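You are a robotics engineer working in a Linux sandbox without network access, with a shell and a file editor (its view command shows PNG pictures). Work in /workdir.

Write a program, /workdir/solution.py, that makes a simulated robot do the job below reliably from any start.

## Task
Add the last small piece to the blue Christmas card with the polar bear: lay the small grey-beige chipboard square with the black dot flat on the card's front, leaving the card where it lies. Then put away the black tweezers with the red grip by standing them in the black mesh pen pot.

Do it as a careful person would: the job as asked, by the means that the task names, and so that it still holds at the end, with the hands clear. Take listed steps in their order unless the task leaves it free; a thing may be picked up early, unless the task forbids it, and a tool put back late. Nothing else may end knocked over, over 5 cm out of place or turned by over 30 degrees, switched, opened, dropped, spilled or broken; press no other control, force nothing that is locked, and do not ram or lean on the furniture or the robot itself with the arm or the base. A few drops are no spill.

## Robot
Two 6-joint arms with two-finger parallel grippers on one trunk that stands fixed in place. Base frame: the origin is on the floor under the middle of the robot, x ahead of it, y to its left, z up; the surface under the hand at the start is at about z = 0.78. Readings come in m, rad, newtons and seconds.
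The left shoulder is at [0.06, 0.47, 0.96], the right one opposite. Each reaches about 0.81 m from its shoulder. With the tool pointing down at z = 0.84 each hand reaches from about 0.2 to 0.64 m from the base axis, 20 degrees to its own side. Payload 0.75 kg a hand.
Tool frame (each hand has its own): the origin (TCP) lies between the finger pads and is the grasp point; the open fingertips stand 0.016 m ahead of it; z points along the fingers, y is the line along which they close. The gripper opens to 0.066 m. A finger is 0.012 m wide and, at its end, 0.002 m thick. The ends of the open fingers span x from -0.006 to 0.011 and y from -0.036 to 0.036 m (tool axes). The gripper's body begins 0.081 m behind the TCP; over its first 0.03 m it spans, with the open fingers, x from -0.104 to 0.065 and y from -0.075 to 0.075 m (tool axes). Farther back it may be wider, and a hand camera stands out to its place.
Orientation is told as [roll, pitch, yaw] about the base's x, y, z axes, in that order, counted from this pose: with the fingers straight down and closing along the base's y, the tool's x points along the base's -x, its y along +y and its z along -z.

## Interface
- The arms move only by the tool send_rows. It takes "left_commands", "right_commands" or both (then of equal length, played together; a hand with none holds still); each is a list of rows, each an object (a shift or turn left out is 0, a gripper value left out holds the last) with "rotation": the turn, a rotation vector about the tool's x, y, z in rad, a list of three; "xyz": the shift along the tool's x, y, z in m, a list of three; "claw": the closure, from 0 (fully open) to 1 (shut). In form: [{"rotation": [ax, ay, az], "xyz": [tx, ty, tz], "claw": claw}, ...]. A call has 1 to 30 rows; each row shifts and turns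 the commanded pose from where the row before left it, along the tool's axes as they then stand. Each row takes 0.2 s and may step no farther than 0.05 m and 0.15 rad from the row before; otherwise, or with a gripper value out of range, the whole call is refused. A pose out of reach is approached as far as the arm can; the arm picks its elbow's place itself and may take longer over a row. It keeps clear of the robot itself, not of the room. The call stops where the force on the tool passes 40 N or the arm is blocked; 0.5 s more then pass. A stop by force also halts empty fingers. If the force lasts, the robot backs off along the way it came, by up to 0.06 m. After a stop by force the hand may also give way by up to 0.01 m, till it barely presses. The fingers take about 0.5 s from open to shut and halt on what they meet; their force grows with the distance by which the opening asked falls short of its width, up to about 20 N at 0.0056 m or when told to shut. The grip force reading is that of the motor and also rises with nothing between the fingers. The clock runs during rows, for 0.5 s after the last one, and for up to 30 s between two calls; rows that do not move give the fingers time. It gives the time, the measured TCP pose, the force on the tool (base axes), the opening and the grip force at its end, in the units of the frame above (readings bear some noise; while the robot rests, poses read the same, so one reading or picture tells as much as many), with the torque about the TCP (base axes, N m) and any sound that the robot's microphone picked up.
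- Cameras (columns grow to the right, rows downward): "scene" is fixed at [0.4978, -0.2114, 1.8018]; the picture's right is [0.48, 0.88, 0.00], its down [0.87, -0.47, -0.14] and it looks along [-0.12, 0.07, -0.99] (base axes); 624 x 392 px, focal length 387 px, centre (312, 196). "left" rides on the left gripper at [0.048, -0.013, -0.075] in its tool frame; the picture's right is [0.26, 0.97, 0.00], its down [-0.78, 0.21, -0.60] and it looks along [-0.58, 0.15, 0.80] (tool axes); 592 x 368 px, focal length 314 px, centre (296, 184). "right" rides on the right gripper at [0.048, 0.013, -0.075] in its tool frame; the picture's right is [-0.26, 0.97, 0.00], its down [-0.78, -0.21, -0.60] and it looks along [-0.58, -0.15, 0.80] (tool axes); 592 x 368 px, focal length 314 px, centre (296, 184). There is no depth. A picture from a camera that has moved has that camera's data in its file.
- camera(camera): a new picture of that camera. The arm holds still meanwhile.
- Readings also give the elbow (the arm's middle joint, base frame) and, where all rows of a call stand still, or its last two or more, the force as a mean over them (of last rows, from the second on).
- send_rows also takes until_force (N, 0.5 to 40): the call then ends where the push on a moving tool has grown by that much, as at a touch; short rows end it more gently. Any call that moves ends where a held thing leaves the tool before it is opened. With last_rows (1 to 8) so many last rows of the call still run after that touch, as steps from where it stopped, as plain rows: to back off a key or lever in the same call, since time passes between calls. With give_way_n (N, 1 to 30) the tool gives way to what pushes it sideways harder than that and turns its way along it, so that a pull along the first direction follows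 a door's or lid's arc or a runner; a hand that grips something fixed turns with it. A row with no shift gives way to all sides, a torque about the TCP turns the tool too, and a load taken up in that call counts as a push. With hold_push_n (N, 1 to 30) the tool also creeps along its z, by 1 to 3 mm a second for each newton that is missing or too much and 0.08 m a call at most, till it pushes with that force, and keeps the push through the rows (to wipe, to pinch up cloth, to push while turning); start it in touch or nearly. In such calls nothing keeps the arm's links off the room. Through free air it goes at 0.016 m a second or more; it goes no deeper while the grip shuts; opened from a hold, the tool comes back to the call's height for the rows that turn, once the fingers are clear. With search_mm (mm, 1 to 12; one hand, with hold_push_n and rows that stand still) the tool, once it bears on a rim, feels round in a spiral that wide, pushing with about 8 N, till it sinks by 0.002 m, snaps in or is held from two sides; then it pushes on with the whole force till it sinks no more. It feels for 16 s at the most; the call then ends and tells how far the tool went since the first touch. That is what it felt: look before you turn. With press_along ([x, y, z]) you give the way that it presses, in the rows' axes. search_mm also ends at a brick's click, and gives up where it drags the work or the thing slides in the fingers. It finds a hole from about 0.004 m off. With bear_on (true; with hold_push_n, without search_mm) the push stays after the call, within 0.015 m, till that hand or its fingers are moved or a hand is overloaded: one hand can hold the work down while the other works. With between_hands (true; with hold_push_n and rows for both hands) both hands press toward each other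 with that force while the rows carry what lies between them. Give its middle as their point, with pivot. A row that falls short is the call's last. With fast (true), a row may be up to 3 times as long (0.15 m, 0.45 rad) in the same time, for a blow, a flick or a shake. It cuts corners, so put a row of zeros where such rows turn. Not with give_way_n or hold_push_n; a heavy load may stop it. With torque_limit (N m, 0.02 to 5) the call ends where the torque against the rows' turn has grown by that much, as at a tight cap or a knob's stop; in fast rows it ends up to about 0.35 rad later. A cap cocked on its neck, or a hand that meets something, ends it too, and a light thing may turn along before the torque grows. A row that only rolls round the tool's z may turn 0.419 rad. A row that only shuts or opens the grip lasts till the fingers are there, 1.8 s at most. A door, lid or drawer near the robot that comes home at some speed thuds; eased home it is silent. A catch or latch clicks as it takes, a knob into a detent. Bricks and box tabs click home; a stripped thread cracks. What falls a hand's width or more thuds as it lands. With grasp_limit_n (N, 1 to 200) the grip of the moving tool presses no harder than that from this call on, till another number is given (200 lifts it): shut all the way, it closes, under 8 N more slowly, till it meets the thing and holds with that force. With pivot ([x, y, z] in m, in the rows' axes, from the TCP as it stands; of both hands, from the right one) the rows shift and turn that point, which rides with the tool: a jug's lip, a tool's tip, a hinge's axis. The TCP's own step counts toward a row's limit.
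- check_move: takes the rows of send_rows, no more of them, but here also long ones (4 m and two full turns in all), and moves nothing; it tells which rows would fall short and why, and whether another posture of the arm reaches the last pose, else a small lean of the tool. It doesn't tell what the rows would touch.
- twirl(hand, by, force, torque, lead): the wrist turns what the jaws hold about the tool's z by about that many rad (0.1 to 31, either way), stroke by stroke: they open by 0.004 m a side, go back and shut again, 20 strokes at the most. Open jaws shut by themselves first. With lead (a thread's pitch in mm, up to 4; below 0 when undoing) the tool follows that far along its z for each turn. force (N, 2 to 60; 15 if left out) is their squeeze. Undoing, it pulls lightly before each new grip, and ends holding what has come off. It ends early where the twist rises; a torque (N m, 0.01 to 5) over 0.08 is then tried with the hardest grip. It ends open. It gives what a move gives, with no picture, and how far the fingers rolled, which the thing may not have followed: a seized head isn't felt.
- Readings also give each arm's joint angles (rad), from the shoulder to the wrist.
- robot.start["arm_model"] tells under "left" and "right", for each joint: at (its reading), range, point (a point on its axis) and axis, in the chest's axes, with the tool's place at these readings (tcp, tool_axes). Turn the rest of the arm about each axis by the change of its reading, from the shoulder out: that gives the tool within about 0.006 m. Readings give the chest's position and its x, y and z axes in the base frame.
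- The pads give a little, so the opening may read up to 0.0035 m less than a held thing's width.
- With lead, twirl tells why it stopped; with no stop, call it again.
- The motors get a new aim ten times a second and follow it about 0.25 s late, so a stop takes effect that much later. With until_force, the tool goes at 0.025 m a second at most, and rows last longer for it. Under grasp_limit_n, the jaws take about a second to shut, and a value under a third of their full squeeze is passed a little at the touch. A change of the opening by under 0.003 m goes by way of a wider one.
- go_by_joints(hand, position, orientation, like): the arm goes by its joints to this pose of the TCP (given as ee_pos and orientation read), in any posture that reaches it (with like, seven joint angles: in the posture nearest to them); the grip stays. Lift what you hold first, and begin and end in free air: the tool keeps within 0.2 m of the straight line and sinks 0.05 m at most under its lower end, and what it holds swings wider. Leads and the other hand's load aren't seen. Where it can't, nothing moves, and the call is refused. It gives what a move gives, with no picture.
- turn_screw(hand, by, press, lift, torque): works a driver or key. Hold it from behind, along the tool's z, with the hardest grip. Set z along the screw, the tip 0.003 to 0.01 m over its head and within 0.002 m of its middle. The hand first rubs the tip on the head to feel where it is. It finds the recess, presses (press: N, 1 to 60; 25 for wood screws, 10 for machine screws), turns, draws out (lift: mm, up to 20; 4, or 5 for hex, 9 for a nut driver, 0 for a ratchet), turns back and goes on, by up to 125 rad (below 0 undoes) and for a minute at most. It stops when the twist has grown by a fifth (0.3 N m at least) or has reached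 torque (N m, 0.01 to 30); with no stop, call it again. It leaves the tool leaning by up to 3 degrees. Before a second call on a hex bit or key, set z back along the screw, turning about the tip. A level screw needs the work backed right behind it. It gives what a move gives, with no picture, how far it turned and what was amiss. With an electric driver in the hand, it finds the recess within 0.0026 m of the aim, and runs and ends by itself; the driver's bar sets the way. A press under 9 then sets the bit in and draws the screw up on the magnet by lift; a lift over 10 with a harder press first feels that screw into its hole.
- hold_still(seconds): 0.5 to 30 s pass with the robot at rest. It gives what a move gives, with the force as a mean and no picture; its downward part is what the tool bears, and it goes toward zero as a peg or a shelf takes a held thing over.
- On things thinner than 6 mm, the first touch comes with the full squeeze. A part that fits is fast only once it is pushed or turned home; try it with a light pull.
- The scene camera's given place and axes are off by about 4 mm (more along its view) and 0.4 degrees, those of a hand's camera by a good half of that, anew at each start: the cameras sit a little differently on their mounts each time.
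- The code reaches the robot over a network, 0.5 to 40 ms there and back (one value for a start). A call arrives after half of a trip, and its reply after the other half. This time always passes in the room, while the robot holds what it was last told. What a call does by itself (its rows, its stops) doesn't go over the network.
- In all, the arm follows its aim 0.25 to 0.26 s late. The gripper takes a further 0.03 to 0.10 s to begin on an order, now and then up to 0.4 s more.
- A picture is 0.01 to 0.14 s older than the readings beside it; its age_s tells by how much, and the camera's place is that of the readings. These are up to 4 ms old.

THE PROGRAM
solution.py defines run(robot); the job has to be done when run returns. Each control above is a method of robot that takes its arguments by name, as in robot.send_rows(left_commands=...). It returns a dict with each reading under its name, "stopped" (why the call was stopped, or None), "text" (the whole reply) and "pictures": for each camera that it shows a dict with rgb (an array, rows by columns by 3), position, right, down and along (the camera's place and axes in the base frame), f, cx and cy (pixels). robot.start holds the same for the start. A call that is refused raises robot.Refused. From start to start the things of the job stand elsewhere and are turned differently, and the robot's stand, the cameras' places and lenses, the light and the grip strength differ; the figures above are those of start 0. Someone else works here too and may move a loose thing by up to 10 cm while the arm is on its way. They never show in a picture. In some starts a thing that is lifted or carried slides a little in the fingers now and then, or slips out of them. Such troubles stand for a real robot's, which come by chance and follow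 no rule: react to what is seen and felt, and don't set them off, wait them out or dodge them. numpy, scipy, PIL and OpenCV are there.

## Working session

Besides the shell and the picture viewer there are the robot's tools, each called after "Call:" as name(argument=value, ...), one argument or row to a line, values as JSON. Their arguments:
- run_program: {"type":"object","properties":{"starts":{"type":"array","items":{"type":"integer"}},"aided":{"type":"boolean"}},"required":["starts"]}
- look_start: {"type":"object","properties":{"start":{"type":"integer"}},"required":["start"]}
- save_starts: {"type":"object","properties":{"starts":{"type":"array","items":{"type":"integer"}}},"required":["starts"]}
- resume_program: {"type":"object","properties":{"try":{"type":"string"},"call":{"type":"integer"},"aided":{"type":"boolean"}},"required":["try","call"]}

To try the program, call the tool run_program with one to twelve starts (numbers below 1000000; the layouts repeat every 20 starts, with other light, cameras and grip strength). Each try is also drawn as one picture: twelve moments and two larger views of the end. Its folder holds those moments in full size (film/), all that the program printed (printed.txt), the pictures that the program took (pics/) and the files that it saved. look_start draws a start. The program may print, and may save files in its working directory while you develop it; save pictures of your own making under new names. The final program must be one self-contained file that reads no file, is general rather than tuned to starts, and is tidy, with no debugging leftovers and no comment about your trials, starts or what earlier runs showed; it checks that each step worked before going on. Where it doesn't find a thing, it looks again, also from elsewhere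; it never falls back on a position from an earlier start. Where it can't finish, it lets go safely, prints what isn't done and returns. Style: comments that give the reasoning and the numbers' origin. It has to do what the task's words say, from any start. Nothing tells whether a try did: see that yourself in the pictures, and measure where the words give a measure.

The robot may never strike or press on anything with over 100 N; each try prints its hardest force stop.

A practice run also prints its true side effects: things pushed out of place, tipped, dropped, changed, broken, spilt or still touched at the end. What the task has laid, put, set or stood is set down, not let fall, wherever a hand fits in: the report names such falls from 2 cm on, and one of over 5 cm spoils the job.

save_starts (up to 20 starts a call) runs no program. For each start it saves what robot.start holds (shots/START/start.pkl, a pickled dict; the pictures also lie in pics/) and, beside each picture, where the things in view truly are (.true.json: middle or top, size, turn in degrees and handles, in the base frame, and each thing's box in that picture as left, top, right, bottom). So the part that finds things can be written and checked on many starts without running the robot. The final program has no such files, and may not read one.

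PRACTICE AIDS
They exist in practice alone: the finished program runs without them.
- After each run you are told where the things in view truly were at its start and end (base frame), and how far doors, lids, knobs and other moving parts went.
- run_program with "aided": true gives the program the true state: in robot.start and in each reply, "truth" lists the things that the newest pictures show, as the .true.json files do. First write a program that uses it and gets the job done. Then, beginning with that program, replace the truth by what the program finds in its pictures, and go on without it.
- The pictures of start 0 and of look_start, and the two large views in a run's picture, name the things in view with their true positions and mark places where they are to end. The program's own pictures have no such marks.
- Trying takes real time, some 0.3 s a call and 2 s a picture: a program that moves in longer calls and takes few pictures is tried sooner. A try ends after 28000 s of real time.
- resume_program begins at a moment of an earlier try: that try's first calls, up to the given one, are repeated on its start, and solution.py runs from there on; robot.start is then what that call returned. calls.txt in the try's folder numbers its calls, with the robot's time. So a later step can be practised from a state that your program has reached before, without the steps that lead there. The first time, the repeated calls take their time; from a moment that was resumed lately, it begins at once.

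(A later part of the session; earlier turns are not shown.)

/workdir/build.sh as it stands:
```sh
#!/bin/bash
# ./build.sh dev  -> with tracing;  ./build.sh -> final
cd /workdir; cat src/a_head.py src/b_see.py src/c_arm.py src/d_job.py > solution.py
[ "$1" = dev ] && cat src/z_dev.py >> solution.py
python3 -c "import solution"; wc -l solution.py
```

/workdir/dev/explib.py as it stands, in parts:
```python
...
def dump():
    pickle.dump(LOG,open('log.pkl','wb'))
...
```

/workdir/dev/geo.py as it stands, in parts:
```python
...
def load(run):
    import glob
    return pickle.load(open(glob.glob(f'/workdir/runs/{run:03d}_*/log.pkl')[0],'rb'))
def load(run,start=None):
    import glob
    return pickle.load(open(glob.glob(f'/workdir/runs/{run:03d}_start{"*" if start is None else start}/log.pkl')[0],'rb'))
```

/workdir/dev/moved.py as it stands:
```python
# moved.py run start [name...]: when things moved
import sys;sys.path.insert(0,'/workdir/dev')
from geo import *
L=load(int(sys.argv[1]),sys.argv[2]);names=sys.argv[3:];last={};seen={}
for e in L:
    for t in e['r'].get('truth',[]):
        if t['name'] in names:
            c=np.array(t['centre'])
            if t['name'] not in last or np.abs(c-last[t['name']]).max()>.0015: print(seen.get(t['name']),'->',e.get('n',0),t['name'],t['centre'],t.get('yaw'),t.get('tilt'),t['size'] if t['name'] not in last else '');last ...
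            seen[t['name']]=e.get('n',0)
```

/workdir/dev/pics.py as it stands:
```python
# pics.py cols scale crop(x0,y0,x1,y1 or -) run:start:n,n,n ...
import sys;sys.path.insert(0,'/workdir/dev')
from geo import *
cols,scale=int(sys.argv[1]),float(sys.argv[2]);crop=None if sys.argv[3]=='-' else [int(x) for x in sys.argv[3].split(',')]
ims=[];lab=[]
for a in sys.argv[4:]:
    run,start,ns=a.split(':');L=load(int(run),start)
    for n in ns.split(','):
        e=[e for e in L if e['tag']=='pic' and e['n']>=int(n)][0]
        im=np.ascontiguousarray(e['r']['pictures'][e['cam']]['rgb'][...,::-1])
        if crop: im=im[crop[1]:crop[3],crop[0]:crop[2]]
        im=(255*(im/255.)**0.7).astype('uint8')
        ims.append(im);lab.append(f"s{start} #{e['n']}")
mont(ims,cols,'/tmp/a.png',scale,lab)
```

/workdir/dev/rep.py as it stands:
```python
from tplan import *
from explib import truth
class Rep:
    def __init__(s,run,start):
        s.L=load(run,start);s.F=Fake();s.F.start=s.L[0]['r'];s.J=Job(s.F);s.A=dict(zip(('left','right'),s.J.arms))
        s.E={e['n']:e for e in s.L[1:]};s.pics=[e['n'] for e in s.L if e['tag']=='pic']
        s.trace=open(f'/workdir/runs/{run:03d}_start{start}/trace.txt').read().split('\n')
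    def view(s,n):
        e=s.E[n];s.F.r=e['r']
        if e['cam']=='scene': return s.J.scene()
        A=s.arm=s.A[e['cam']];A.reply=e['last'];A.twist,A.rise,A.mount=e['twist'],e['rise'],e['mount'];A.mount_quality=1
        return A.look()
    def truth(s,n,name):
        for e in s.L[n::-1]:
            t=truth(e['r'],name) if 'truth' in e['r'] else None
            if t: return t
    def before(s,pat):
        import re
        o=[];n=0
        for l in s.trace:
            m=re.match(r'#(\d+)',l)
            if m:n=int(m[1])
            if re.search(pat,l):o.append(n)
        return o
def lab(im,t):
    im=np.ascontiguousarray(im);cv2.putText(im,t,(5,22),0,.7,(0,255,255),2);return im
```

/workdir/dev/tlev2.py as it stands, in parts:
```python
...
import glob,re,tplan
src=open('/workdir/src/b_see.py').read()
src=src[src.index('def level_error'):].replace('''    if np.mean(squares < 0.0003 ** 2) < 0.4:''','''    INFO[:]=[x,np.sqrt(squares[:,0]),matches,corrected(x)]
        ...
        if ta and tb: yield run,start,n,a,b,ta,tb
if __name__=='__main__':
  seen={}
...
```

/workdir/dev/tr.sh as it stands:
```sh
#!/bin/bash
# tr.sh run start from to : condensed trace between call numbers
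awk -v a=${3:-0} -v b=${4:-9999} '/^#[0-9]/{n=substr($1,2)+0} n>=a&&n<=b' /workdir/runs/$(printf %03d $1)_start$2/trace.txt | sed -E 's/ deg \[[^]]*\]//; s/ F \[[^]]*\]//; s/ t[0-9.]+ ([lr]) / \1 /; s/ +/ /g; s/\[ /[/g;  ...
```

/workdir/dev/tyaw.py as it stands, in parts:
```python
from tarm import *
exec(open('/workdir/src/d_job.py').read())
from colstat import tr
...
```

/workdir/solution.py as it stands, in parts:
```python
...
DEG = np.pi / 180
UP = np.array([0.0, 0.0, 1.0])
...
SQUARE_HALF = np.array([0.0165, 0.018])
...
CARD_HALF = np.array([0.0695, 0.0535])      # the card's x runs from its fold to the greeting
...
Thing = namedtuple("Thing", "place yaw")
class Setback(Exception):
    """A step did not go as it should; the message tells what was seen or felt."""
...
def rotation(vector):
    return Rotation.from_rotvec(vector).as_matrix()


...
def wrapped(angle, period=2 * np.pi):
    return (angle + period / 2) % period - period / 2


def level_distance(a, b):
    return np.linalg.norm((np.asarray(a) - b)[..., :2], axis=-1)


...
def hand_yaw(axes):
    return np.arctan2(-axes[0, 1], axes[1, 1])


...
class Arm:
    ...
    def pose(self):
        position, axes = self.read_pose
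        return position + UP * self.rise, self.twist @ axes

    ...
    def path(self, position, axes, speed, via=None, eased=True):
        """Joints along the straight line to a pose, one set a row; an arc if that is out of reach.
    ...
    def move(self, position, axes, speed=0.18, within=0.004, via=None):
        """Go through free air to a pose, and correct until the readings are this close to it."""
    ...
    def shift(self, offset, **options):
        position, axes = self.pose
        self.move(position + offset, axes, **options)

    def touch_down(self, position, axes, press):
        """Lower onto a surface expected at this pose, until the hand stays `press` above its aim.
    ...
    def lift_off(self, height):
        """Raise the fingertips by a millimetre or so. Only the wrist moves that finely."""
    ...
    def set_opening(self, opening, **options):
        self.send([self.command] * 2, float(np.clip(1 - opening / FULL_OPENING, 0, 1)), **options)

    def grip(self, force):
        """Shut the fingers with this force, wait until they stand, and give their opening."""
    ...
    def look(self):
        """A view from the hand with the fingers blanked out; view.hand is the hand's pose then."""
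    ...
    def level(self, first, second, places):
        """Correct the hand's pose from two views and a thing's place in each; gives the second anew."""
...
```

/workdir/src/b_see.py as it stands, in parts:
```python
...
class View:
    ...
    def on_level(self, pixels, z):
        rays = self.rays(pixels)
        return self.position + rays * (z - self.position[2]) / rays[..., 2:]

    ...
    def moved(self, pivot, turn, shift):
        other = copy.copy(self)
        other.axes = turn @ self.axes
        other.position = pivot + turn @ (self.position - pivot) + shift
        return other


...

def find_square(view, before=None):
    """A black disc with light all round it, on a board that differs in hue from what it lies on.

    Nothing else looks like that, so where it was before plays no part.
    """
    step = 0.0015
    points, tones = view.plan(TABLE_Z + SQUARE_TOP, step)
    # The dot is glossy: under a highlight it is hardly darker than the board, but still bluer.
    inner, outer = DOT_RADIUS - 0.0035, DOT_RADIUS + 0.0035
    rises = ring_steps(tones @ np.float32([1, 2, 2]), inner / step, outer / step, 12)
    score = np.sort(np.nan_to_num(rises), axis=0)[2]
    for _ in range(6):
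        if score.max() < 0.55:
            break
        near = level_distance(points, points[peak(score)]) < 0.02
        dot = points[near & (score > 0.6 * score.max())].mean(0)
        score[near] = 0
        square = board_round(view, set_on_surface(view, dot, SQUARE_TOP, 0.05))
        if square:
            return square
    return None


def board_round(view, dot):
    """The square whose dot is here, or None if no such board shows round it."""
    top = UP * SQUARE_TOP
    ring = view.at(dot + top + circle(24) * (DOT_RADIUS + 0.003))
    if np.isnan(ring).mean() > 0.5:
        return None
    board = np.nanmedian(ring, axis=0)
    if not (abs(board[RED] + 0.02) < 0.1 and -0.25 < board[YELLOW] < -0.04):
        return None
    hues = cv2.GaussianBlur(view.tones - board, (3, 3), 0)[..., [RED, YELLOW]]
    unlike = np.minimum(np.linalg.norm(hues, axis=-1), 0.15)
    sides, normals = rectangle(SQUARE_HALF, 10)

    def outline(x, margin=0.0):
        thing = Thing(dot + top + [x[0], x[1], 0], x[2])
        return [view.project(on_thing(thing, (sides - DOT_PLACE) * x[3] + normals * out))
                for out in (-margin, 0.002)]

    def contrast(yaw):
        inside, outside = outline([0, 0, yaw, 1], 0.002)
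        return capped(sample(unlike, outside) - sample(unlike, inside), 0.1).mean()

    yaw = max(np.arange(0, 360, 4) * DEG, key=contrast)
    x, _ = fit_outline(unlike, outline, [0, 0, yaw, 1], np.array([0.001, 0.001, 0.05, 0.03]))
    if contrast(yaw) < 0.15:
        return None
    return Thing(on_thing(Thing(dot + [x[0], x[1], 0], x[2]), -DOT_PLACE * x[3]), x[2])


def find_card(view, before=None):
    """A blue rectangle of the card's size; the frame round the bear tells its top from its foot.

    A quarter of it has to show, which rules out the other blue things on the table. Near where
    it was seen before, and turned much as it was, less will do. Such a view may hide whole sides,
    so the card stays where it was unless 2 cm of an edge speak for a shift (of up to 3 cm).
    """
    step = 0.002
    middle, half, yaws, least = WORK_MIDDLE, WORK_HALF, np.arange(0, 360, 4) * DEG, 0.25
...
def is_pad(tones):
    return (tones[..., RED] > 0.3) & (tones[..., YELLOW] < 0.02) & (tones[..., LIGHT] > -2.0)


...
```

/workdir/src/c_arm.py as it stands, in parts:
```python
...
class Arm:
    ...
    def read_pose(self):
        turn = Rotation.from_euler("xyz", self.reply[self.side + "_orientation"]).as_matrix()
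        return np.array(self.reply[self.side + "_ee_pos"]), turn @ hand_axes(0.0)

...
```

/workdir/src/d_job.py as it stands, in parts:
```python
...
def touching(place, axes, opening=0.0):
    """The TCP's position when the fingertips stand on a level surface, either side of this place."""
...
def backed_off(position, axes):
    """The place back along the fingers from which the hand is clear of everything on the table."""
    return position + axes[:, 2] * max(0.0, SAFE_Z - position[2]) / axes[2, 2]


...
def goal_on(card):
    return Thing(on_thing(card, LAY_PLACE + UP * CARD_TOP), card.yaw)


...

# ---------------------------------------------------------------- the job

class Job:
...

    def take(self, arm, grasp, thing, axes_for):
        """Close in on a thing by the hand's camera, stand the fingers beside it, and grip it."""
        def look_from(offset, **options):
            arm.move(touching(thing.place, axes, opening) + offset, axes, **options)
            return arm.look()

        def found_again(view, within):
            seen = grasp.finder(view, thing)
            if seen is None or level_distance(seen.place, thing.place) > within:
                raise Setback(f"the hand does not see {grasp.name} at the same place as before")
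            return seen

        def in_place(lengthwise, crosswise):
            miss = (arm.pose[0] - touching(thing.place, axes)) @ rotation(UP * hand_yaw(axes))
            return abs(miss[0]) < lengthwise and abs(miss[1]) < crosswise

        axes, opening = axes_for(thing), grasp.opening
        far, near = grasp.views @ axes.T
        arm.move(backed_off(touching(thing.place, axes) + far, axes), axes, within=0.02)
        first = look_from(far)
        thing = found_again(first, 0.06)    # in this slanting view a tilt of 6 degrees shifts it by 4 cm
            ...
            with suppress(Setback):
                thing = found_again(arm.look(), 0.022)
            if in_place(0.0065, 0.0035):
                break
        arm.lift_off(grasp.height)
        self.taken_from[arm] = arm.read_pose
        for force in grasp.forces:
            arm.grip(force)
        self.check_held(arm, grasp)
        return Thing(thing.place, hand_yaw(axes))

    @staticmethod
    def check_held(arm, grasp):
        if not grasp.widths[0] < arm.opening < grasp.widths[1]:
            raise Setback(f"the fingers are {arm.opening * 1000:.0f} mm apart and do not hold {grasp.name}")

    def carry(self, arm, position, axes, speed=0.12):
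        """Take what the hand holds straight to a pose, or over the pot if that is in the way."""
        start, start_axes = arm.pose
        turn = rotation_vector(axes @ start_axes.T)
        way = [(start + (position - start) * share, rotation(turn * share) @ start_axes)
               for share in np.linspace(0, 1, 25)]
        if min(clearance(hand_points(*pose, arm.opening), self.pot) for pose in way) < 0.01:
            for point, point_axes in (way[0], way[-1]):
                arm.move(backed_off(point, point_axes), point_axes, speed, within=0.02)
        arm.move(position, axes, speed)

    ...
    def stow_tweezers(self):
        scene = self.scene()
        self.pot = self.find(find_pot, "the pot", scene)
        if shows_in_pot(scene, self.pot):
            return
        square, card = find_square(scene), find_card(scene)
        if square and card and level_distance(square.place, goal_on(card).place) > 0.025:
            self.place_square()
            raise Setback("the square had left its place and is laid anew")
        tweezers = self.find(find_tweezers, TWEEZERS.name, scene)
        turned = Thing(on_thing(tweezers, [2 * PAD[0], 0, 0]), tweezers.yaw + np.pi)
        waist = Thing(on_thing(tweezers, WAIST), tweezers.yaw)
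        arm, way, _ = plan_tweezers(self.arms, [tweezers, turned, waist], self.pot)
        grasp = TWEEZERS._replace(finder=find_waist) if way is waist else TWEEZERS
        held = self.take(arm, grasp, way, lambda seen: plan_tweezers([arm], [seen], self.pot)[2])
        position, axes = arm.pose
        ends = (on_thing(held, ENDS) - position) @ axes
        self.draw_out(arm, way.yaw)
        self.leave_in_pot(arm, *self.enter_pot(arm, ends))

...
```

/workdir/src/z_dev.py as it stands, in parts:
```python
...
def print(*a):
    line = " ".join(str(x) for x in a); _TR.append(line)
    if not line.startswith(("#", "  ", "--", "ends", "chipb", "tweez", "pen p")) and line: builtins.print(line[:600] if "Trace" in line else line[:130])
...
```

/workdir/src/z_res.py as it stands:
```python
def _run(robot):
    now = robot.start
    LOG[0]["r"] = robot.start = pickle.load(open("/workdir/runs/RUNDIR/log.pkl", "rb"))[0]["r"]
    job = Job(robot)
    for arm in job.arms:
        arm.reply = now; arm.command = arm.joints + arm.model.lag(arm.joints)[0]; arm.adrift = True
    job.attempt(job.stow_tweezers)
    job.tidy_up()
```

```bash
cd /workdir && cat > dev/t2.sh <<'EOF'
#!/bin/bash
/workdir/dev/tr.sh "$@" | grep -v "find_pot\|find_card\|find_sq\|shows" | awk '/ look |^#[0-9]+\(1\) . open /&&!/tweez|chipb|pen p/{printf "%s ", $1; next} {print}' | sed 's/(1)//g; s/find_tweezers/ft/; s/ 786. \]/]/'
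EOF
chmod +x dev/t2.sh; dev/t2.sh 23 105; python3 dev/moved.py 23 105 "pick cap" "pointed paper snowflake" "paper star" | tail -15
```

```text
chipboar[.411, -.054, .785] y104.0 t0 tweezers[.654, -.213, .795] y-99.0 t178 pen pot[.441, -.239, .829] y-70.0 t0
 ft [657.1 -230.8] y84.0
#2 r mv [.607 -.396 0.93 ] err [-1.6 -3.3 0.5] w66.0/0.0 
#3 r mv [.624 -.348 .876] err [-0.9 0.7 0.5] w66.0/0.1 card fro[.403, -.064, .782]
#4  ft [660.4 -198.3] y84.0
#5 r mv [.639 -.269 .845] err [0.4 0.3 0.6] w66.0/0.0 
#6  ft [659.5 -210.8] y84.0
#6(0) r level twist [-2.2 1.3 -1.7] rise -0.6 w66.0/0.0 
 ft [658. -219.6] y84.0
#7 #8 r mv [.654 -.223 .819] err [1.3 0.9 0.6] w27.0/0.1 
#9  ft [660.4 -216.3] y84.0
#11(2) r touch_down to [.657 -.220 .807] err [-0. 7.8 7. ] w27.0/0.0 tweezers[.654, -.213, .795] y-99.0 t179
#12 r open w37.8/0.1 tweezers[.654, -.213, .795] y-99.0 t178
#13 r mv [.657 -.212 .819] err [-0.8 0. 1.1] w37.8/0.1 
#14 #15 r mv [.657 -.220 .819] err [-0.5 0.5 -1.2] w26.7/0.1 
#16  ft [660.3 -216.2] y84.0
#18(2) r touch_down to [.657 -.220 .807] err [4.1 -0.2 6.5] w26.7/0.0 tweezers[.654, -.213, .795] y-99.0 t179
#19  ft [656.1 -228.7] y84.0
#20 r mv [.652 -.232 .819] err [0.2 0.9 0.6] w26.7/0.0 tweezers[.654, -.213, .795] y-99.0 t178
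#21  ft [655.3 -230.2] y86.0
#23(2) r touch_down to [.652 -.234 .807] err [3.1 1.7 4.3] w26.4/0.0 
#24  ft [652.2 -239.7] y84.0
#28 r open w0.0/8.3 tweezers[.662, -.201, .795] y-99.0 t179
#29 r open w0.0/8.4 tweezers[.669, -.201, .795] y-109.0 t179
#29(2) r grip w0.0/8.4 
#30 #30 r grip w0.0/8.8 
Setback: the fingers are 0 mm apart and do not hold the tweezers
#31 #31 r grip w0.0/8.1 
#32 #33 r mv [.654 -.231 .810] err [1.1 -0.1 1.3] w20.1/0.1 
#34 #35 r mv [.656 -.231 .837 ] err [0.2 0.1 -0.8] w32.1/0.1 
#36 r mv [.624 -.316 0.93 ] err [-1.1 -0.1 -1.5] w32.1/0.1 
#37 r mv [0.25 -.519 1.1001] err [-1.2 -2.4 -0.2] w32.1/0.1 
#38 #41 r mv [.389 -.064 0.93 ] err [0.3 -0.6 1.5] w66.0/0.0 
#42 r mv [.389 -.064 .902 ] err [1.1 0.5 0.6] w66.0/0.1 
#43 #44 r mv [.409 -.061 .857 ] err [-1.7 2.4 1.2] w66.0/0.0 
#45 #45(0) r level twist [0.8 -2.7 0. ] rise -0.3 w66.0/0.0 
#46 #47 r mv [.416 -.059 .814 ] err [-0.3 1.1 0.1] w50.1/0.0 
#48 #51(3) r touch_down to [.416 -.060 .802 ] err [2. 1.6 -1.5] w50.1/0.0 chipboar[.414, -.051, .785] y104.0 t0 card fro[.406, -.061, .782]
#52 #53 r open w32.4/8.1 chipboar[.415, -.052, .785] y104.0 t0
#54 r open w32.4/8.5 chipboar[.415, -.051, .785] y104.0 t0
#54(2) r grip w32.4/8.5 
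#55 r mv [.418 -.058 .825 ] err [0.8 0.6 0.7] w32.4/8.2 chipboar[.416, -.051, .809] y104.0 t0
#56 r mv [.418 -.057 .819 ] err [2.5 1.1 -1.4] w32.4/8.1 chipboar[.418, -.048, .801] y13.0 t0
#57 #58 r mv [.418 -.057 .808 ] err [0.5 1.1 0.8] w32.4/8.2 chipboar[.416, -.048, .792] y14.0 t0
#60(2) r touch_down to [.418 -.057 .801 ] err [1.5 0.1 0.7] w32.4/8.3 chipboar[.417, -.049, .785] y14.0 t0 card fro[.407, -.061, .782]
#61 r mv [.419 -.057 .802] err [-0.7 -1.8 0. ] w32.4/8.6 chipboar[.416, -.051, .786] y14.0 t1 card fro[.406, -.062, .782]
#62 r open w41.4/0.1 chipboar[.416, -.051, .785] y14.0 t0
#63 r mv [.419 -.058 .819 ] err [1. 0.2 0. ] w41.4/0.1 
#64 #65 r mv [.411 -.028 .901 ] err [0. 0.8 1.3] w66.0/0.1 
#66 Setback: the square had left its place and is laid anew
#67 r mv [.411 -.027 0.93 ] err [1.1 0.7 1. ] w66.0/0.0 
#69(2) r mv [0.25 -.519 1.1001] err [-0.9 -1.5 -2.4] w66.0/0.0 
 ft [670.6 -218.4] y74.0
#71 r mv [.593 -.372 0.93 ] err [0.8 0.7 -0.3] w66.0/0.2 
#72 r mv [.617 -.328 .876] err [0.9 -0.1 0.9] w66.0/0.1 
#73  ft [675. -193.6] y74.0
#74 r mv [.642 -.259 .845] err [-0.4 -0.6 -0.2] w66.0/0.1 
#75  ft [673.8 -202.7] y74.0
#75(0) r level twist [-1.7 0.5 -1.4] rise 1.0 w66.0/0.1 
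 ft [673.9 -206.8] y74.0
#76 #77 r mv [.670 -.210 .819] err [-0.6 0.1 0.6] w27.3/0.1 
#78  ft [675.8 -204.4] y74.0
#82(4) r mv [.671 -.207 .819] err [0.6 1.2 2.5] w27.3/0.1 
#83  ft [674.6 -206.3] y74.0
#87(4) r mv [.670 -.209 .819] err [-1.2 0.3 -1.4] w27.3/0.1 
#88  ft [675.6 -204.7] y74.0
#90(2) r touch_down to [.671 -.208 .807] err [2.5 0.6 2.7] w27.3/0.0 
#91  ft [674.3 -207.1] y74.0
#93 r open w15.0/3.0 tweezers[.673, -.203, .795] y-113.0 t176
#94 #94(2) r grip w15.0/2.8 
#95 r open w14.4/8.0 tweezers[.673, -.202, .795] y-113.0 t176
#96 r open w14.4/8.3 tweezers[.673, -.203, .795] y-113.0 t176
#96(2) r grip w14.4/8.3 
#97 r mv [.675 -.206 .827] err [-1.7 0.3 -2.9] w14.4/8.2 tweezers[.672, -.202, .811] y-113.0 t177
#98 r mv [.635 -.332 .858] err [0.7 0.4 3. ] w14.4/8.3 tweezers[.635, -.336, .853] y-116.0 t139
#100(2) r mv [.473 -.276 .981] err [0.3 -0.2 1.4] w14.4/8.2 tweezers[.464, -.266, .972] y126.0 t114
#101  find_rim [439. -239. 784.] y0.0
#102 r mv [.436 -.242 .904] err [-1.6 1.6 0.6] w14.4/8.6 tweezers[.425, -0.23, .894] y126.0 t114
#103  find_rim [441. -239. 784.] y0.0
#104 r mv [.433 -.236 .872] err [-0.9 0.1 -0.2] w14.4/7.7 tweezers[.422, -.226, .861] y126.0 t113 pen pot[0.44, -.238, .829] y-69.0 t0
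#105 r open w21.6/0.1 tweezers[.426, -.224, .841] y111.0 t105
#106 r mv [.433 -.236 .985] err [-0.3 -1.4 -0.1] w21.6/0.0 tweezers[0.44, -.234, 0.83] y45.0 t75
#107 #108 r mv [.468 -.271 .985] err [-0.5 0. -0.7] w66.0/0.0 
#109  find_rim [438. -238. 786.] y0.0
#110 r mv [0.25 -.519 1.1001] err [0.5 -0.5 -0.3] w66.0/0.1 
# end 
45 -> 45 paper star [0.64, -0.298, 0.786] -60.0 0 
45 -> 46 paper star [0.608, -0.128, 0.786] -75.0 0 
46 -> 46 paper star [0.618, -0.275, 0.786] -85.0 0 
46 -> 46 paper star [0.64, -0.298, 0.786] -60.0 0 
46 -> 47 paper star [0.608, -0.128, 0.786] -75.0 0 
47 -> 47 paper star [0.618, -0.275, 0.786] -85.0 0 
47 -> 47 paper star [0.64, -0.298, 0.786] -60.0 0 
47 -> 66 paper star [0.618, -0.275, 0.786] -85.0 0 
42 -> 66 pointed paper snowflake [0.608, -0.33, 0.786] -82.0 0 
72 -> 73 pointed paper snowflake [0.663, -0.227, 0.786] -68.0 0 
74 -> 78 paper star [0.608, -0.128, 0.786] -75.0 0 
102 -> 109 paper star [0.59, -0.29, 0.786] -73.0 0 
100 -> 109 pointed paper snowflake [0.608, -0.33, 0.786] -82.0 0 
109 -> 109 paper star [0.64, -0.298, 0.786] -60.0 0 
109 -> 109 paper star [0.608, -0.128, 0.786] -75.0 0 
```

```bash
cd /workdir && grep -n "find_card\|find_square" runs/023_start105/trace.txt | head -4; python3 - <<'EOF'
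import sys
sys.path.insert(0,'/workdir/dev'); from sub import sub
s=open('/workdir/src/d_job.py').read()
a=s.index('    def take(self'); b=s.index('    @staticmethod\n    def check_held')
c=s.index('    def carry(self')
s=s[:a]+'''    def take(self, arm, grasp, thing, axes_for):
        """Grip a thing that the fixed camera has found. Gives where it lies between the fingers."""
        thing = close_in(arm, grasp, thing, axes_for(thing))
        axes = axes_for(thing)
        thing = straddle(arm, grasp, thing, axes)
        arm.lift_off(grasp.height)
        self.taken_from[arm] = arm.read_pose
        for force in grasp.forces:
            arm.grip(force)
        check_held(arm, grasp)
        return Thing(thing.place, hand_yaw(axes))

'''+s[c:]
s=s.replace('self.check_held(','check_held(')
s=s.replace('''# ---------------------------------------------------------------- the job
''','''# ---------------------------------------------------------------- taking hold

def found_again(grasp, view, thing, within):
    seen = grasp.finder(view, thing)
    if seen is None or level_distance(seen.place, thing.place) > within:
        raise Setback(f"the hand does not see {grasp.name} at the same place as before")
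    return seen


def close_in(arm, grasp, thing, axes):
    """Come up to a thing, and level the hand by two views on the way. Gives the thing's place then."""
    far, near = grasp.views @ axes.T
    arm.move(backed_off(touching(thing.place, axes) + far, axes), axes, within=0.02)
    arm.move(touching(thing.place, axes, grasp.opening) + far, axes)
    first = arm.look()
    # In these slanting views a tilt of 6 degrees shifts a thing by 4 cm.
    thing = found_again(grasp, first, thing, 0.06)
    arm.move(touching(thing.place, axes, grasp.opening) + near, axes)
    second = arm.look()
    second = arm.level(first, second, (thing.place, found_again(grasp, second, thing, 0.02).place))
    return found_again(grasp, second, thing, 0.06)


def straddle(arm, grasp, thing, axes):
    """Stand the fingertips on the surface either side of a thing. Gives the thing's place then."""
    def in_place(lengthwise, crosswise):
        miss = (arm.pose[0] - touching(thing.place, axes)) @ rotation(UP * hand_yaw(axes))
        return abs(miss[0]) < lengthwise and abs(miss[1]) < crosswise

    # Set askew, a fingertip (2 cm long at the thing's top) needs more room.
    opening = grasp.opening + 0.02 * abs(np.tan(wrapped(hand_yaw(axes) - thing.yaw, 90 * DEG)))
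    seen_rise = arm.rise
    arm.set_opening(opening)
    for touches in range(4):
        for _ in range(3):
            arm.move(touching(thing.place, axes, opening) + UP * 0.012, axes, speed=0.08, within=0.002)
            thing = found_again(grasp, arm.look(), thing, 0.022)
            if in_place(0.003, 0.0015):
                break
        felt_rise = arm.rise - arm.touch_down(touching(thing.place, axes, opening), axes, 0.003)
        if felt_rise < seen_rise - 0.005 and touches < 3:
            # The pictures give the height to 2 mm, so a finger has met a neighbour: ease that aside.
            for wider in (0.004, 0.008, 0.012):
                arm.set_opening(opening + wider)
            arm.shift(UP * 0.005, speed=0.03)
            arm.set_opening(opening)
            continue
        # The touch tells the hand's height better than the pictures did, and so the thing's place.
        arm.rise = felt_rise
        with suppress(Setback):
            thing = found_again(grasp, arm.look(), thing, 0.022)
        if in_place(0.0065, 0.0035):
            break
    return thing


def check_held(arm, grasp):
    if not grasp.widths[0] < arm.opening < grasp.widths[1]:
        raise Setback(f"the fingers are {arm.opening * 1000:.0f} mm apart and do not hold {grasp.name}")


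# ---------------------------------------------------------------- the job
''')
open('/workdir/src/d_job.py','w').write(s)
sub('d_job.py',[('''        if square and card and level_distance(square.place, goal_on(card).place) > 0.025:
''','''        if square and card and level_distance(square.place, card.place) > CARD_HALF[1] - SQUARE_HALF[1]:
''')])
EOF
./build.sh dev; sed s/RUNDIR/019_start105/ src/z_res.py >> solution.py
```

```text
4:    find_square [414.8 -57.8 786. ] y103.9
5:    find_card [410. -70. 780.] y284.0
53:    find_square [ 741.2 -171.8  786. ] y97.8
54:    find_card [410. -70. 780.] y284.0
1396 solution.py
```

Call:
resume_program(
  try="019_start105",
  call=62,
  aided=true,
)

```text
start 105: the program ran to its end; ended at 303 s after 99 calls; force stops 0; side effects: none; picture: runs/024_start105/film.png
truly, at the start (base frame, m): chipboard square middle [0.388, 0.221, 0.781], turned 165.0 degrees; tweezers middle [0.688, -0.189, 0.791], turned -99.0 degrees; pen pot middle [0.441, -0.239, 0.829], turned -70.0 degrees; ribbon bow middle [0.372, -0.069, 0.786], turned to -0.0 degrees (shut -4.0, open 60.0); ribbon bow middle [0.347, -0.086, 0.783], turned to -4.5 degrees (shut -9.0, open 60.0); card front middle [0.402, -0.063, 0.782], turned to -0.0 degrees (shut 0.0, open 172.0); wax pick middle [0.587, 0.013, 0.79], turned 99.0 degrees
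truly, at the end (base frame, m): chipboard square middle [0.411, -0.054, 0.785], turned 104.0 degrees; tweezers middle [0.566, -0.245, 0.79], turned -172.0 degrees; pen pot middle [0.441, -0.239, 0.829], turned -70.0 degrees; filming light switch middle [0.45, 0.531, 1.257], slid to -0.0 (shut 0.0, open 0.01); card offcut middle [0.525, 0.594, 0.784], turned -95.0 degrees; card offcut middle [0.525, 0.618, 0.784], turned -91.0 degrees; scrap tray middle [0.525, 0.63, 0.792], turned -90.0 degrees; card offcut middle [0.525, 0.642, 0.784], turned -87.0 degrees; card offcut middle [0.525, 0.666, 0.784], turned -83.0 degrees
truly, parts that move: ribbon bow turns from -4 (shut) to 60 (open) degrees: -0 at the start, -0 to -0 on the way, -0 at the end; ribbon bow turns from -9 (shut) to 60 (open) degrees: -4.5 at the start, -4.5 to -4.5 on the way, -4.5 at the end; card front turns from 0 (shut) to 172 (open) degrees: -0 at the start, -0 to -0 on the way, -0 at the end; filming light switch slides from 0 (shut) to 10 (open) mm: -0 at the start, -0 to -0 on the way, -0 at the end; tweezer grip turns from 0 (shut) to 4 (open) degrees: -0 at the start, -0 to -0 on the way, -0 at the end; sequin box lid turns from 0 (shut) to 150 (open) degrees: -0 at the start, -0 to -0 on the way, -0 at the end; ribbon bow turns from -4 (shut) to 60 (open) degrees: -4 at the start, -4 to -4 on the way, -4 at the end
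Setback: the fingers are 0 mm apart and do not hold the tweezers
Setback: stopped in row 17 (right hand): the held thing left the tool; the commanded pose is now the measured one
Setback: no hand can get at the tweezers
Setback: no hand can get at the tweezers
Setback: no hand can get at the tweezers
Setback: no hand can get at the tweezers
Setback: no hand can get at the tweezers
Setback: no hand can get at the tweezers
```

```bash
cd /workdir && dev/t2.sh 24 105 7 60 | grep -v " mv .*[0-9] $" | head -30;  python3 dev/moved.py 24 105 "pick cap" | tail -3; ./build.sh dev; sed s/RUNDIR/019_start104/ src/z_res.py >> solution.py
```

```text
#10  ft [661.3 -215.4] y86.0
#12  ft [660.2 -217.2] y86.0
#14(2) r touch_down to [.657 -.221 .807] err [1.3 5.4 8.4] w27.0/0.1 
#15 #16 r open w33.9/0.1 tweezers[.654, -.213, .795] y-99.0 t179
#21  ft [660.8 -216.2] y86.0
#23(2) r touch_down to [.657 -.220 .807] err [2. 4.1 6.6] w27.3/0.1 
#30  ft [661. -216.1] y86.0
#32(2) r touch_down to [.657 -.220 .807] err [3.3 3.3 7.5] w26.4/0.1 tweezers[.654, -.213, .795] y-100.0 t179
#33 r open w30.3/0.0 tweezers[.654, -.213, .795] y-100.0 t178
#40  ft [661.1 -215.7] y84.0
#42(2) r touch_down to [.657 -.219 .807] err [2.4 4.8 6.4] w27.0/0.0 
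#43  ft [656.9 -228.5] y86.0
#47 r open w0.0/2.1 tweezers[.655, -.234, .795] y-143.0 t179
#48 #48(2) r grip w0.0/1.9 
#49 #49 r grip w0.0/2.1 
Setback: the fingers are 0 mm apart and do not hold the tweezers
#50 #50 r grip w0.0/1.3 
#57  ft [650.7 -247.1] y40.0
70 -> 71 pick cap [0.632, -0.231, 0.791] 151.0 90 
72 -> 73 pick cap [0.63, -0.231, 0.791] 61.0 90 
74 -> 75 pick cap [0.632, -0.232, 0.791] 151.0 90 
1396 solution.py
```

Call:
resume_program(
  try="019_start104",
  call=69,
  aided=true,
)

```text
start 104: the program ran to its end; ended at 188 s after 35 calls; force stops 0; side effects: none; picture: runs/025_start104/film.png
truly, at the start (base frame, m): chipboard square middle [0.397, 0.176, 0.781], turned -56.0 degrees; tweezers middle [0.688, -0.189, 0.791], turned -99.0 degrees; pen pot middle [0.422, -0.325, 0.829], turned -126.0 degrees; card front middle [0.393, 0.021, 0.782], turned to -0.0 degrees (shut 0.0, open 172.0); ribbon bow middle [0.406, -0.007, 0.786], turned to -0.0 degrees (shut -4.0, open 60.0); ribbon bow middle [0.428, -0.028, 0.783], turned to -4.5 degrees (shut -9.0, open 60.0); wax pick middle [0.587, 0.013, 0.79], turned 99.0 degrees; feathery paper snowflake middle [0.637, -0.182, 0.786], turned -72.0 degrees; pick cap middle [0.641, -0.23, 0.791], turned 69.0 degrees; pointed paper snowflake middle [0.608, -0.33, 0.786], turned -82.0 degrees
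truly, at the end (base frame, m): chipboard square middle [0.377, 0.025, 0.785], turned -62.0 degrees; pen pot middle [0.422, -0.325, 0.829], turned -127.0 degrees; tweezer grip middle [0.404, -0.323, 0.847], turned to -0.0 degrees (shut 0.0, open 4.0)
truly, parts that move: card front turns from 0 (shut) to 172 (open) degrees: -0 at the start, -0 to -0 on the way, -0 at the end; ribbon bow turns from -4 (shut) to 60 (open) degrees: -0 at the start, -0 to -0 on the way, -0 at the end; ribbon bow turns from -9 (shut) to 60 (open) degrees: -4.5 at the start, -4.5 to -4.5 on the way, -4.5 at the end; tweezer grip turns from 0 (shut) to 4 (open) degrees: -0 at the start, -0 to 0.1 on the way, -0 at the end; sequin box lid turns from 0 (shut) to 150 (open) degrees: -0 at the start, -0 to -0 on the way, -0 at the end; ribbon bow turns from -4 (shut) to 60 (open) degrees: 0 at the start, 0 to 0 on the way, 0 at the end; ribbon bow turns from -9 (shut) to 60 (open) degrees: -4.2 at the start, -4.5 to -4.2 on the way, -4.5 at the end; ribbon bow turns from -4 (shut) to 60 (open) degrees: 0.1 at the start, 0.1 to 0.1 on the way, 0.1 at the end
```

```bash
cd /workdir && dev/t2.sh 25 104 7 60 | head -30
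```

```text
#7 #8 r mv [.666 -.230 .819] err [-0. 0.9 0.9] w26.0/0.1 
#9  ft [669.6 -233.7] y80.0
#10 r mv [.666 -.237 .819] err [0.1 0.3 1.4] w26.0/0.0 
#11  ft [669.7 -232.4] y82.0
#13(2) r touch_down to [.666 -.236 .807] err [1.2 -0.6 0.5] w26.2/0.4 
#14  ft [670.7 -229.1] y80.0
#17 r open w15.1/3.1 tweezers[.675, -.234, .791] y-98.0 t4
#18 #18(2) r grip w15.0/2.5 
#19 #19 r grip w14.6/6.5 
#20 r mv [.668 -.234 .827] err [-2. 0.3 -1.6] w14.6/7.0 tweezers[.673, -.234, .808] y-97.0 t4
#22(2) r mv [.640 -.366 .866] err [0.6 0. -0.8] w14.6/6.0 tweezers[.642, -.374, .843] y-97.0 t41
#24(2) r mv [.464 -.339 .980] err [-0.7 -0.6 -0.4] w14.6/6.5 tweezers[.451, -.333, .966] y176.0 t64
#25  find_rim [420. -333. 782.] y0.0
#26 r mv [.421 -.335 .901] err [-1. -1.3 -0.6] w14.6/6.0 tweezers[.408, -.329, .887] y173.0 t64
#27  find_rim [421. -329. 780.] y0.0
#28 r mv [.414 -.329 .867] err [-0.9 -0.4 -0.6] w14.6/6.2 tweezers[.402, -.322, .853] y173.0 t64
#29 r open w21.6/0.1 tweezers[.402, -.322, .838] y175.0 t69 pen pot[.422, -.325, .829] y-127.0 t0
#30 r mv [.414 -.329 .980] err [-1. -1.5 0.7] w21.7/0.0 tweezers[.402, -.322, .838] y174.0 t69
#31 #32 r mv [.463 -.342 .980] err [-1.3 0. 1. ] w65.8/0.1 
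#33  find_rim [421. -333. 782.] y0.0
#34 r mv [.249 -0.52 1.1 ] err [1.4 -1.9 0.9] w65.8/0.1 
# end 
```

```bash
cd /workdir/dev && cat > tsq2.py <<'EOF'
from rep import *
import glob
from multiprocessing import Pool
src=open('/workdir/src/b_see.py').read()
s=src[src.index('def find_square'):src.index('def find_card')]
s=s.replace('        score[near] = 0\n','        C.append([float(score.max()),dot]);score[near] = 0\n').replace('        if square:\n            return square\n','')
s=s.replace('    x, _ = fit_outline','    x, sh = fit_outline').replace('    if contrast(yaw) < 0.15','    C[-1]+=[float(contrast(yaw)),sh,np.nanstd(ring[:,0]),board]\n    if contrast(yaw) < 0.15')
C=[];exec(s)
def one(d):
    run,st=int(d.split('/')[-1][:3]),int(d.split('start')[-1]);R=Rep(run,st);o=[]
    for n in R.pics:
        if R.E[n]['cam']!='scene': continue
        v=R.view(n);C.clear();find_square(v);card=find_card(v)
        for k,c in enumerate(C):
            kind='false' if c[1][0]>.56 or abs(c[1][1])>.4 else 'card' if card and level_distance(card.place,c[1])<.05 else 'wood'
            o.append((kind,run,st,n,k,c))
    return o
if __name__=='__main__':
    with Pool(8) as p: O=sum(p.map(one,sorted(glob.glob('/workdir/runs/01[4569]_*')+glob.glob('/workdir/runs/02[34]_*'))),[])
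    pickle.dump(O,open('/tmp/sq.pkl','wb'))
    for kind in('wood','card','false'):
        a=np.array([[c[0],*c[2:5]] for k,*_,c in O if k==kind and len(c)>2]);print(kind,len(a),sum(o[0]==kind for o in O));print(np.percentile(a,[0,2,10,50,90,98,100],axis=0).T.round(2))
    print([(o[1:5],o[5][1][:2].round(2).tolist(),round(o[5][0],2),round(o[5][2],2)) for o in O if o[0]=='false' and len(o[5])>2 and o[5][2]>.15][:12])
EOF
time OMP_NUM_THREADS=1 python3 tsq2.py
```

```text
wood 83 290
[[0.59 0.59 0.6  1.17 1.46 1.65 1.72]
 [0.05 0.06 0.12 0.41 0.54 0.58 0.65]
 [0.4  0.48 0.55 0.95 1.   1.   1.  ]
 [0.01 0.01 0.02 0.04 0.42 0.81 1.06]]
card 144 277
[[0.59 0.68 0.73 1.14 1.45 1.54 1.57]
 [0.48 0.51 0.6  0.68 0.73 0.77 0.8 ]
 [0.8  0.85 0.92 0.96 1.   1.   1.  ]
 [0.01 0.01 0.02 0.03 0.04 0.05 0.05]]
false 292 530
[[ 0.55  0.56  0.6   0.72  0.99  1.23  1.47]
 [-0.02  0.    0.01  0.06  0.13  0.17  0.23]
 [ 0.25  0.32  0.4   0.55  0.72  0.9   1.  ]
 [ 0.02  0.03  0.07  0.65  0.86  1.    1.09]]
[((14, 52, 3, 1), [0.73, -0.17], 0.9, 0.15), ((15, 65, 32, 5), [0.7, -0.16], 0.63, 0.23), ((15, 65, 215, 4), [0.64, -0.4], 0.82, 0.16), ((15, 65, 280, 1), [0.78, -0.18], 0.99, 0.15), ((15, 70, 126, 0), [0.59, -0.38], 1.12, 0.16), ((15, 70, 201, 5), [0.56, -0.33], 0.69, 0.15), ((19, 101, 3, 1), [0.74, -0.16], 0.82, 0.16), ((19, 103, 35, 5), [0.68, -0.22], 0.66, 0.17), ((19, 104, 32, 1), [0.75, -0.17], 0.87, 0.15), ((19, 105, 150, 2), [0.74, -0.18], 0.78, 0.17), ((19, 105, 151, 2), [0.74, -0.18], 0.73, 0.15), ((23, 105, 1, 2), [0.74, -0.18], 0.71, 0.15)]
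real	4m6.386s
user	7m54.319s
sys	0m9.032s
```

```bash
cd /workdir/dev && python3 - <<'EOF'
from rep import *
R=Rep(21,100)
for nm in('tweezers','tweezer grip'): print(R.truth(20,nm))
import tplan
for st in (100,104,105):
    R=Rep(21,st);marks=R.before('^--');pics=[n for n in R.pics if R.E[n]['cam']=='right']
    def padpix(v):
        m=is_pad(v.tones);m[:,:200]=m[:,420:]=m[260:]=0;k,l,s,c=cv2.connectedComponentsWithStats(np.uint8(m));return c[1+s[1:,4].argmax()]
    o=[]
    for m in marks[1:]:
        a=R.view(m);b=R.view([n for n in pics if n>m][0]);a=a.moved(a.position,np.eye(3),UP*(R.E[[n for n in pics if n>m][0]]['rise']-R.E[m]['rise']))
        pa,pb=padpix(a),padpix(b);zs=np.arange(.786,.81,.0002)
        z=min(zs,key=lambda z:np.linalg.norm(a.on_level(pa,z)-b.on_level(pb,z)));o.append(round((z-.786)*1e3,1))
    print(st,o)
# draw-out path
for run,st,n in((19,105,53),(19,104,60),(19,110,89)):
    R=Rep(run,st);A=R.A['right'];A.reply=R.E[n-1]['r'];p,ax=A.read_pose;p0=p.copy();P=[]
    for r in R.E[n]['kw']['right_commands']:
        p=p+ax@r['xyz'];ax=ax@rotation(r['rotation']);P.append(p+ax@[.004,0,.012])
    P=np.array(P)-(p0+A.read_pose[1]@[.004,0,.012]);print((P@rotation(UP*76*DEG)*1e3).round().astype(int)[::2].T)
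EOF
```

```text
{'name': 'tweezers', 'centre': [0.688, -0.189, 0.791], 'size': [0.12, 0.017, 0.009], 'yaw': -99.0, 'tilt': 2, 'foot_top_z': [0.786, 0.796]}
{'name': 'tweezer grip', 'centre': [0.686, -0.196, 0.796], 'moves': 'turns', 'axis': [-0.99, 0.16, 0.03], 'pivot': [0.676, -0.236, 0.793], 'now': -0.0, 'shut_open': [0.0, 4.0]}Traceback (most recent call last):
  File "<stdin>", line 11, in <module>
  File "/workdir/dev/rep.py", line 11, in view
    A=s.arm=s.A[e['cam']];A.reply=e['last'];A.twist,A.rise,A.mount=e['twist'],e['rise'],e['mount'];A.mount_quality=1
            ~~~^^^^^^^^^^
KeyError: None
```

```bash
cd /workdir/dev && python3 - <<'EOF'
import pickle,numpy as np
O=pickle.load(open('/tmp/sq.pkl','rb'))
print('wood',sorted([(round(c[2],2),round(float(c[3]),2),round(float(c[4]),2),k) for kind,r,s,n,k,c in O if kind=='wood' and len(c)>2 and c[2]>.13])[:14])
print('false',sorted([(round(c[2],2),round(float(c[3]),2),round(float(c[4]),2)) for kind,r,s,n,k,c in O if kind=='false' and len(c)>2 and c[2]>.14]))
EOF
cat > tsq3.py <<'EOF'
from tsq2 import *
def two(d):
    run,st=int(d.split('/')[-1][:3]),int(d.split('start')[-1]);R=Rep(run,st);o=[]
    for n in sorted(set(R.before('find_square'))):
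        if n not in R.E or R.E[n]['cam'] in('scene',None): continue
        v=R.view(n);C.clear();find_square(v)
        c=max([c for c in C if len(c)>2],key=lambda c:c[2],default=None)
        o.append((round(c[2],2),round(float(c[3]),2),round(float(c[4]),2),run,st,n,round(float(v.hand[0][2]),2)) if c else (0,0,0,run,st,n,0))
    return o
with Pool(4) as p: O=sum(p.map(two,sorted(glob.glob('/workdir/runs/01[69]_*'))),[])
print(len(O),sorted(O)[:12]);print(sorted(o[2] for o in O)[-8:])
EOF
OMP_NUM_THREADS=1 python3 tsq3.py
cat > tpad.py <<'EOF'
from rep import *
for st in (100,104,105):
    R=Rep(21,st);marks=R.before('^--');pics=[n for n in R.pics if R.E[n]['cam']=='right']
    def padpix(v):
        m=is_pad(v.tones);m[:,:200]=m[:,420:]=m[260:]=0;k,l,s,c=cv2.connectedComponentsWithStats(np.uint8(m));return c[1+s[1:,4].argmax()]
    o=[]
    for m in marks[1:]:
        na,nb=[n for n in pics if n<=m][-1],[n for n in pics if n>m][0]
        a=R.view(na);b=R.view(nb);a=a.moved(a.position,np.eye(3),UP*(R.E[nb]['rise']-R.E[na]['rise']))
        pa,pb=padpix(a),padpix(b);zs=np.arange(.786,.81,.0002)
        z=min(zs,key=lambda z:np.linalg.norm(a.on_level(pa,z)-b.on_level(pb,z)));o.append(round(float(z-.786)*1e3,1))
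    print(st,o)
for run,st,n in((19,105,53),(19,104,60),(19,110,89)):
    R=Rep(run,st);A=R.A['right'];A.reply=R.E[n-1]['r'];p,ax=A.read_pose;p0=p.copy();P=[]
    for r in R.E[n]['kw']['right_commands']:
        p=p+ax@r['xyz'];ax=ax@rotation(r['rotation']);P.append(p+ax@[.004,0,.012])
    P=np.array(P)-(p0+A.read_pose[1]@[.004,0,.012]);print((P@rotation(UP*76*DEG)*1e3).round().astype(int)[::2].T)
EOF
python3 tpad.py
```

```text
wood [(0.14, 0.72, 0.07, 5), (0.15, 0.68, 0.42, 3), (0.15, 0.7, 0.52, 3), (0.15, 0.75, 0.39, 3), (0.16, 0.55, 0.07, 4), (0.16, 0.68, 0.38, 4), (0.17, 0.62, 0.07, 4), (0.17, 0.7, 0.41, 4), (0.19, 0.57, 0.37, 3), (0.19, 0.72, 0.34, 5), (0.22, 0.45, 0.21, 3), (0.22, 0.55, 0.22, 3), (0.22, 0.55, 0.22, 5), (0.22, 0.57, 0.21, 5)]
false [(0.14, 0.33, 0.61), (0.14, 0.47, 0.75), (0.14, 0.53, 0.83), (0.15, 0.5, 0.68), (0.15, 0.53, 0.62), (0.15, 0.55, 0.95), (0.15, 0.6, 0.69), (0.15, 0.62, 0.68), (0.15, 0.65, 0.69), (0.15, 0.65, 0.69), (0.15, 0.82, 0.68), (0.15, 0.9, 0.6), (0.16, 0.35, 0.54), (0.16, 0.47, 0.7), (0.16, 0.5, 0.65), (0.16, 0.5, 0.98), (0.17, 0.55, 0.66), (0.17, 0.55, 0.82), (0.17, 0.7, 0.77), (0.18, 0.65, 0.69), (0.18, 0.72, 0.69), (0.19, 0.72, 0.68), (0.23, 0.47, 0.95)]
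129 [(0.79, 0.57, 0.06, 19, 108, 103, 0.8), (0.81, 0.55, 0.06, 19, 105, 14, 0.8), (0.82, 0.68, 0.07, 19, 108, 97, 0.8), (0.83, 0.72, 0.05, 19, 110, 16, 0.8), (0.83, 0.95, 0.05, 19, 106, 6, 0.88), (0.84, 0.7, 0.08, 19, 107, 15, 0.8), (0.85, 0.8, 0.07, 19, 110, 11, 0.81), (0.86, 0.68, 0.13, 16, 70, 11, 0.81), (0.86, 0.8, 0.04, 19, 106, 77, 0.8), (0.86, 0.93, 0.08, 19, 106, 31, 0.88), (0.86, 0.95, 0.06, 19, 106, 44, 0.88), (0.86, 0.95, 0.06, 19, 106, 68, 0.88)]
[0.17, 0.17, 0.18, 0.2, 0.21, 0.21, 0.32, 0.33]
100 [13.2, 12.8, 12.6]
104 [13.6, 14.0, 13.2]
105 [11.8, 10.8, 11.8]
[[   0  -11  -28  -46  -67  -90 -113 -132 -138 -139 -139 -139 -140 -140 -140]
 [   0    3    6    7    7    6    3    1    0    2    3    3    3    3    3]
 [  -2   16   18   21   26   33   42   52   55   39   38   36   35   34   33]]
[[   0  -13  -30  -49  -70  -93 -117 -136 -142 -143 -143 -143 -144 -144 -144]
 [   0    1    4    5    5    4    2    0    0    2    2    3    3    3    3]
 [  -2   18   21   26   32   41   52   62   66   49   48   46   45   43   42]]
[[   0  -12  -27  -46  -68  -90 -114 -133 -139 -143 -143 -143 -143 -143 -143]
 [  -1    0    3    4    4    3    1   -1   -1    4    4    4    4    4    4]
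 [  -1   19   23   29   36   45   57   68   72   52   50   48   46   44   42]]
```

```bash
cd /workdir && python3 dev/pics.py 3 2.0 220,0,430,160 24:105:6,12,21,30,40,43; python3 - <<'EOF'
import pickle,numpy as np
O=pickle.load(open('/tmp/sq.pkl','rb'))
print('wood',sorted([(round(c[2],2),round(float(c[4]),2),k) for kind,r,s,n,k,c in O if kind=='wood' and len(c)>2 and c[2]>.22])[:12])
EOF
dev/t2.sh 24 105 12 22
```

```text
wood [(0.22, 0.21, 3), (0.22, 0.22, 3), (0.23, 0.21, 2), (0.23, 0.21, 4), (0.23, 0.21, 4), (0.23, 0.21, 5), (0.24, 0.16, 5), (0.25, 0.2, 2), (0.34, 0.03, 0), (0.39, 0.05, 0), (0.4, 0.04, 0), (0.4, 0.04, 0)]
#12  ft [660.2 -217.2] y86.0
#14(2) r touch_down to [.657 -.221 .807] err [1.3 5.4 8.4] w27.0/0.1 
#15 #16 r open w33.9/0.1 tweezers[.654, -.213, .795] y-99.0 t179
#17 #18 r mv [.657 -.216 .819] err [-0.7 -0.3 0.1] w39.0/0.0 
#19 #20 r mv [.657 -.221 .819] err [-0.2 1.4 -0.1] w27.3/0.0 
#21  ft [660.8 -216.2] y86.0
```

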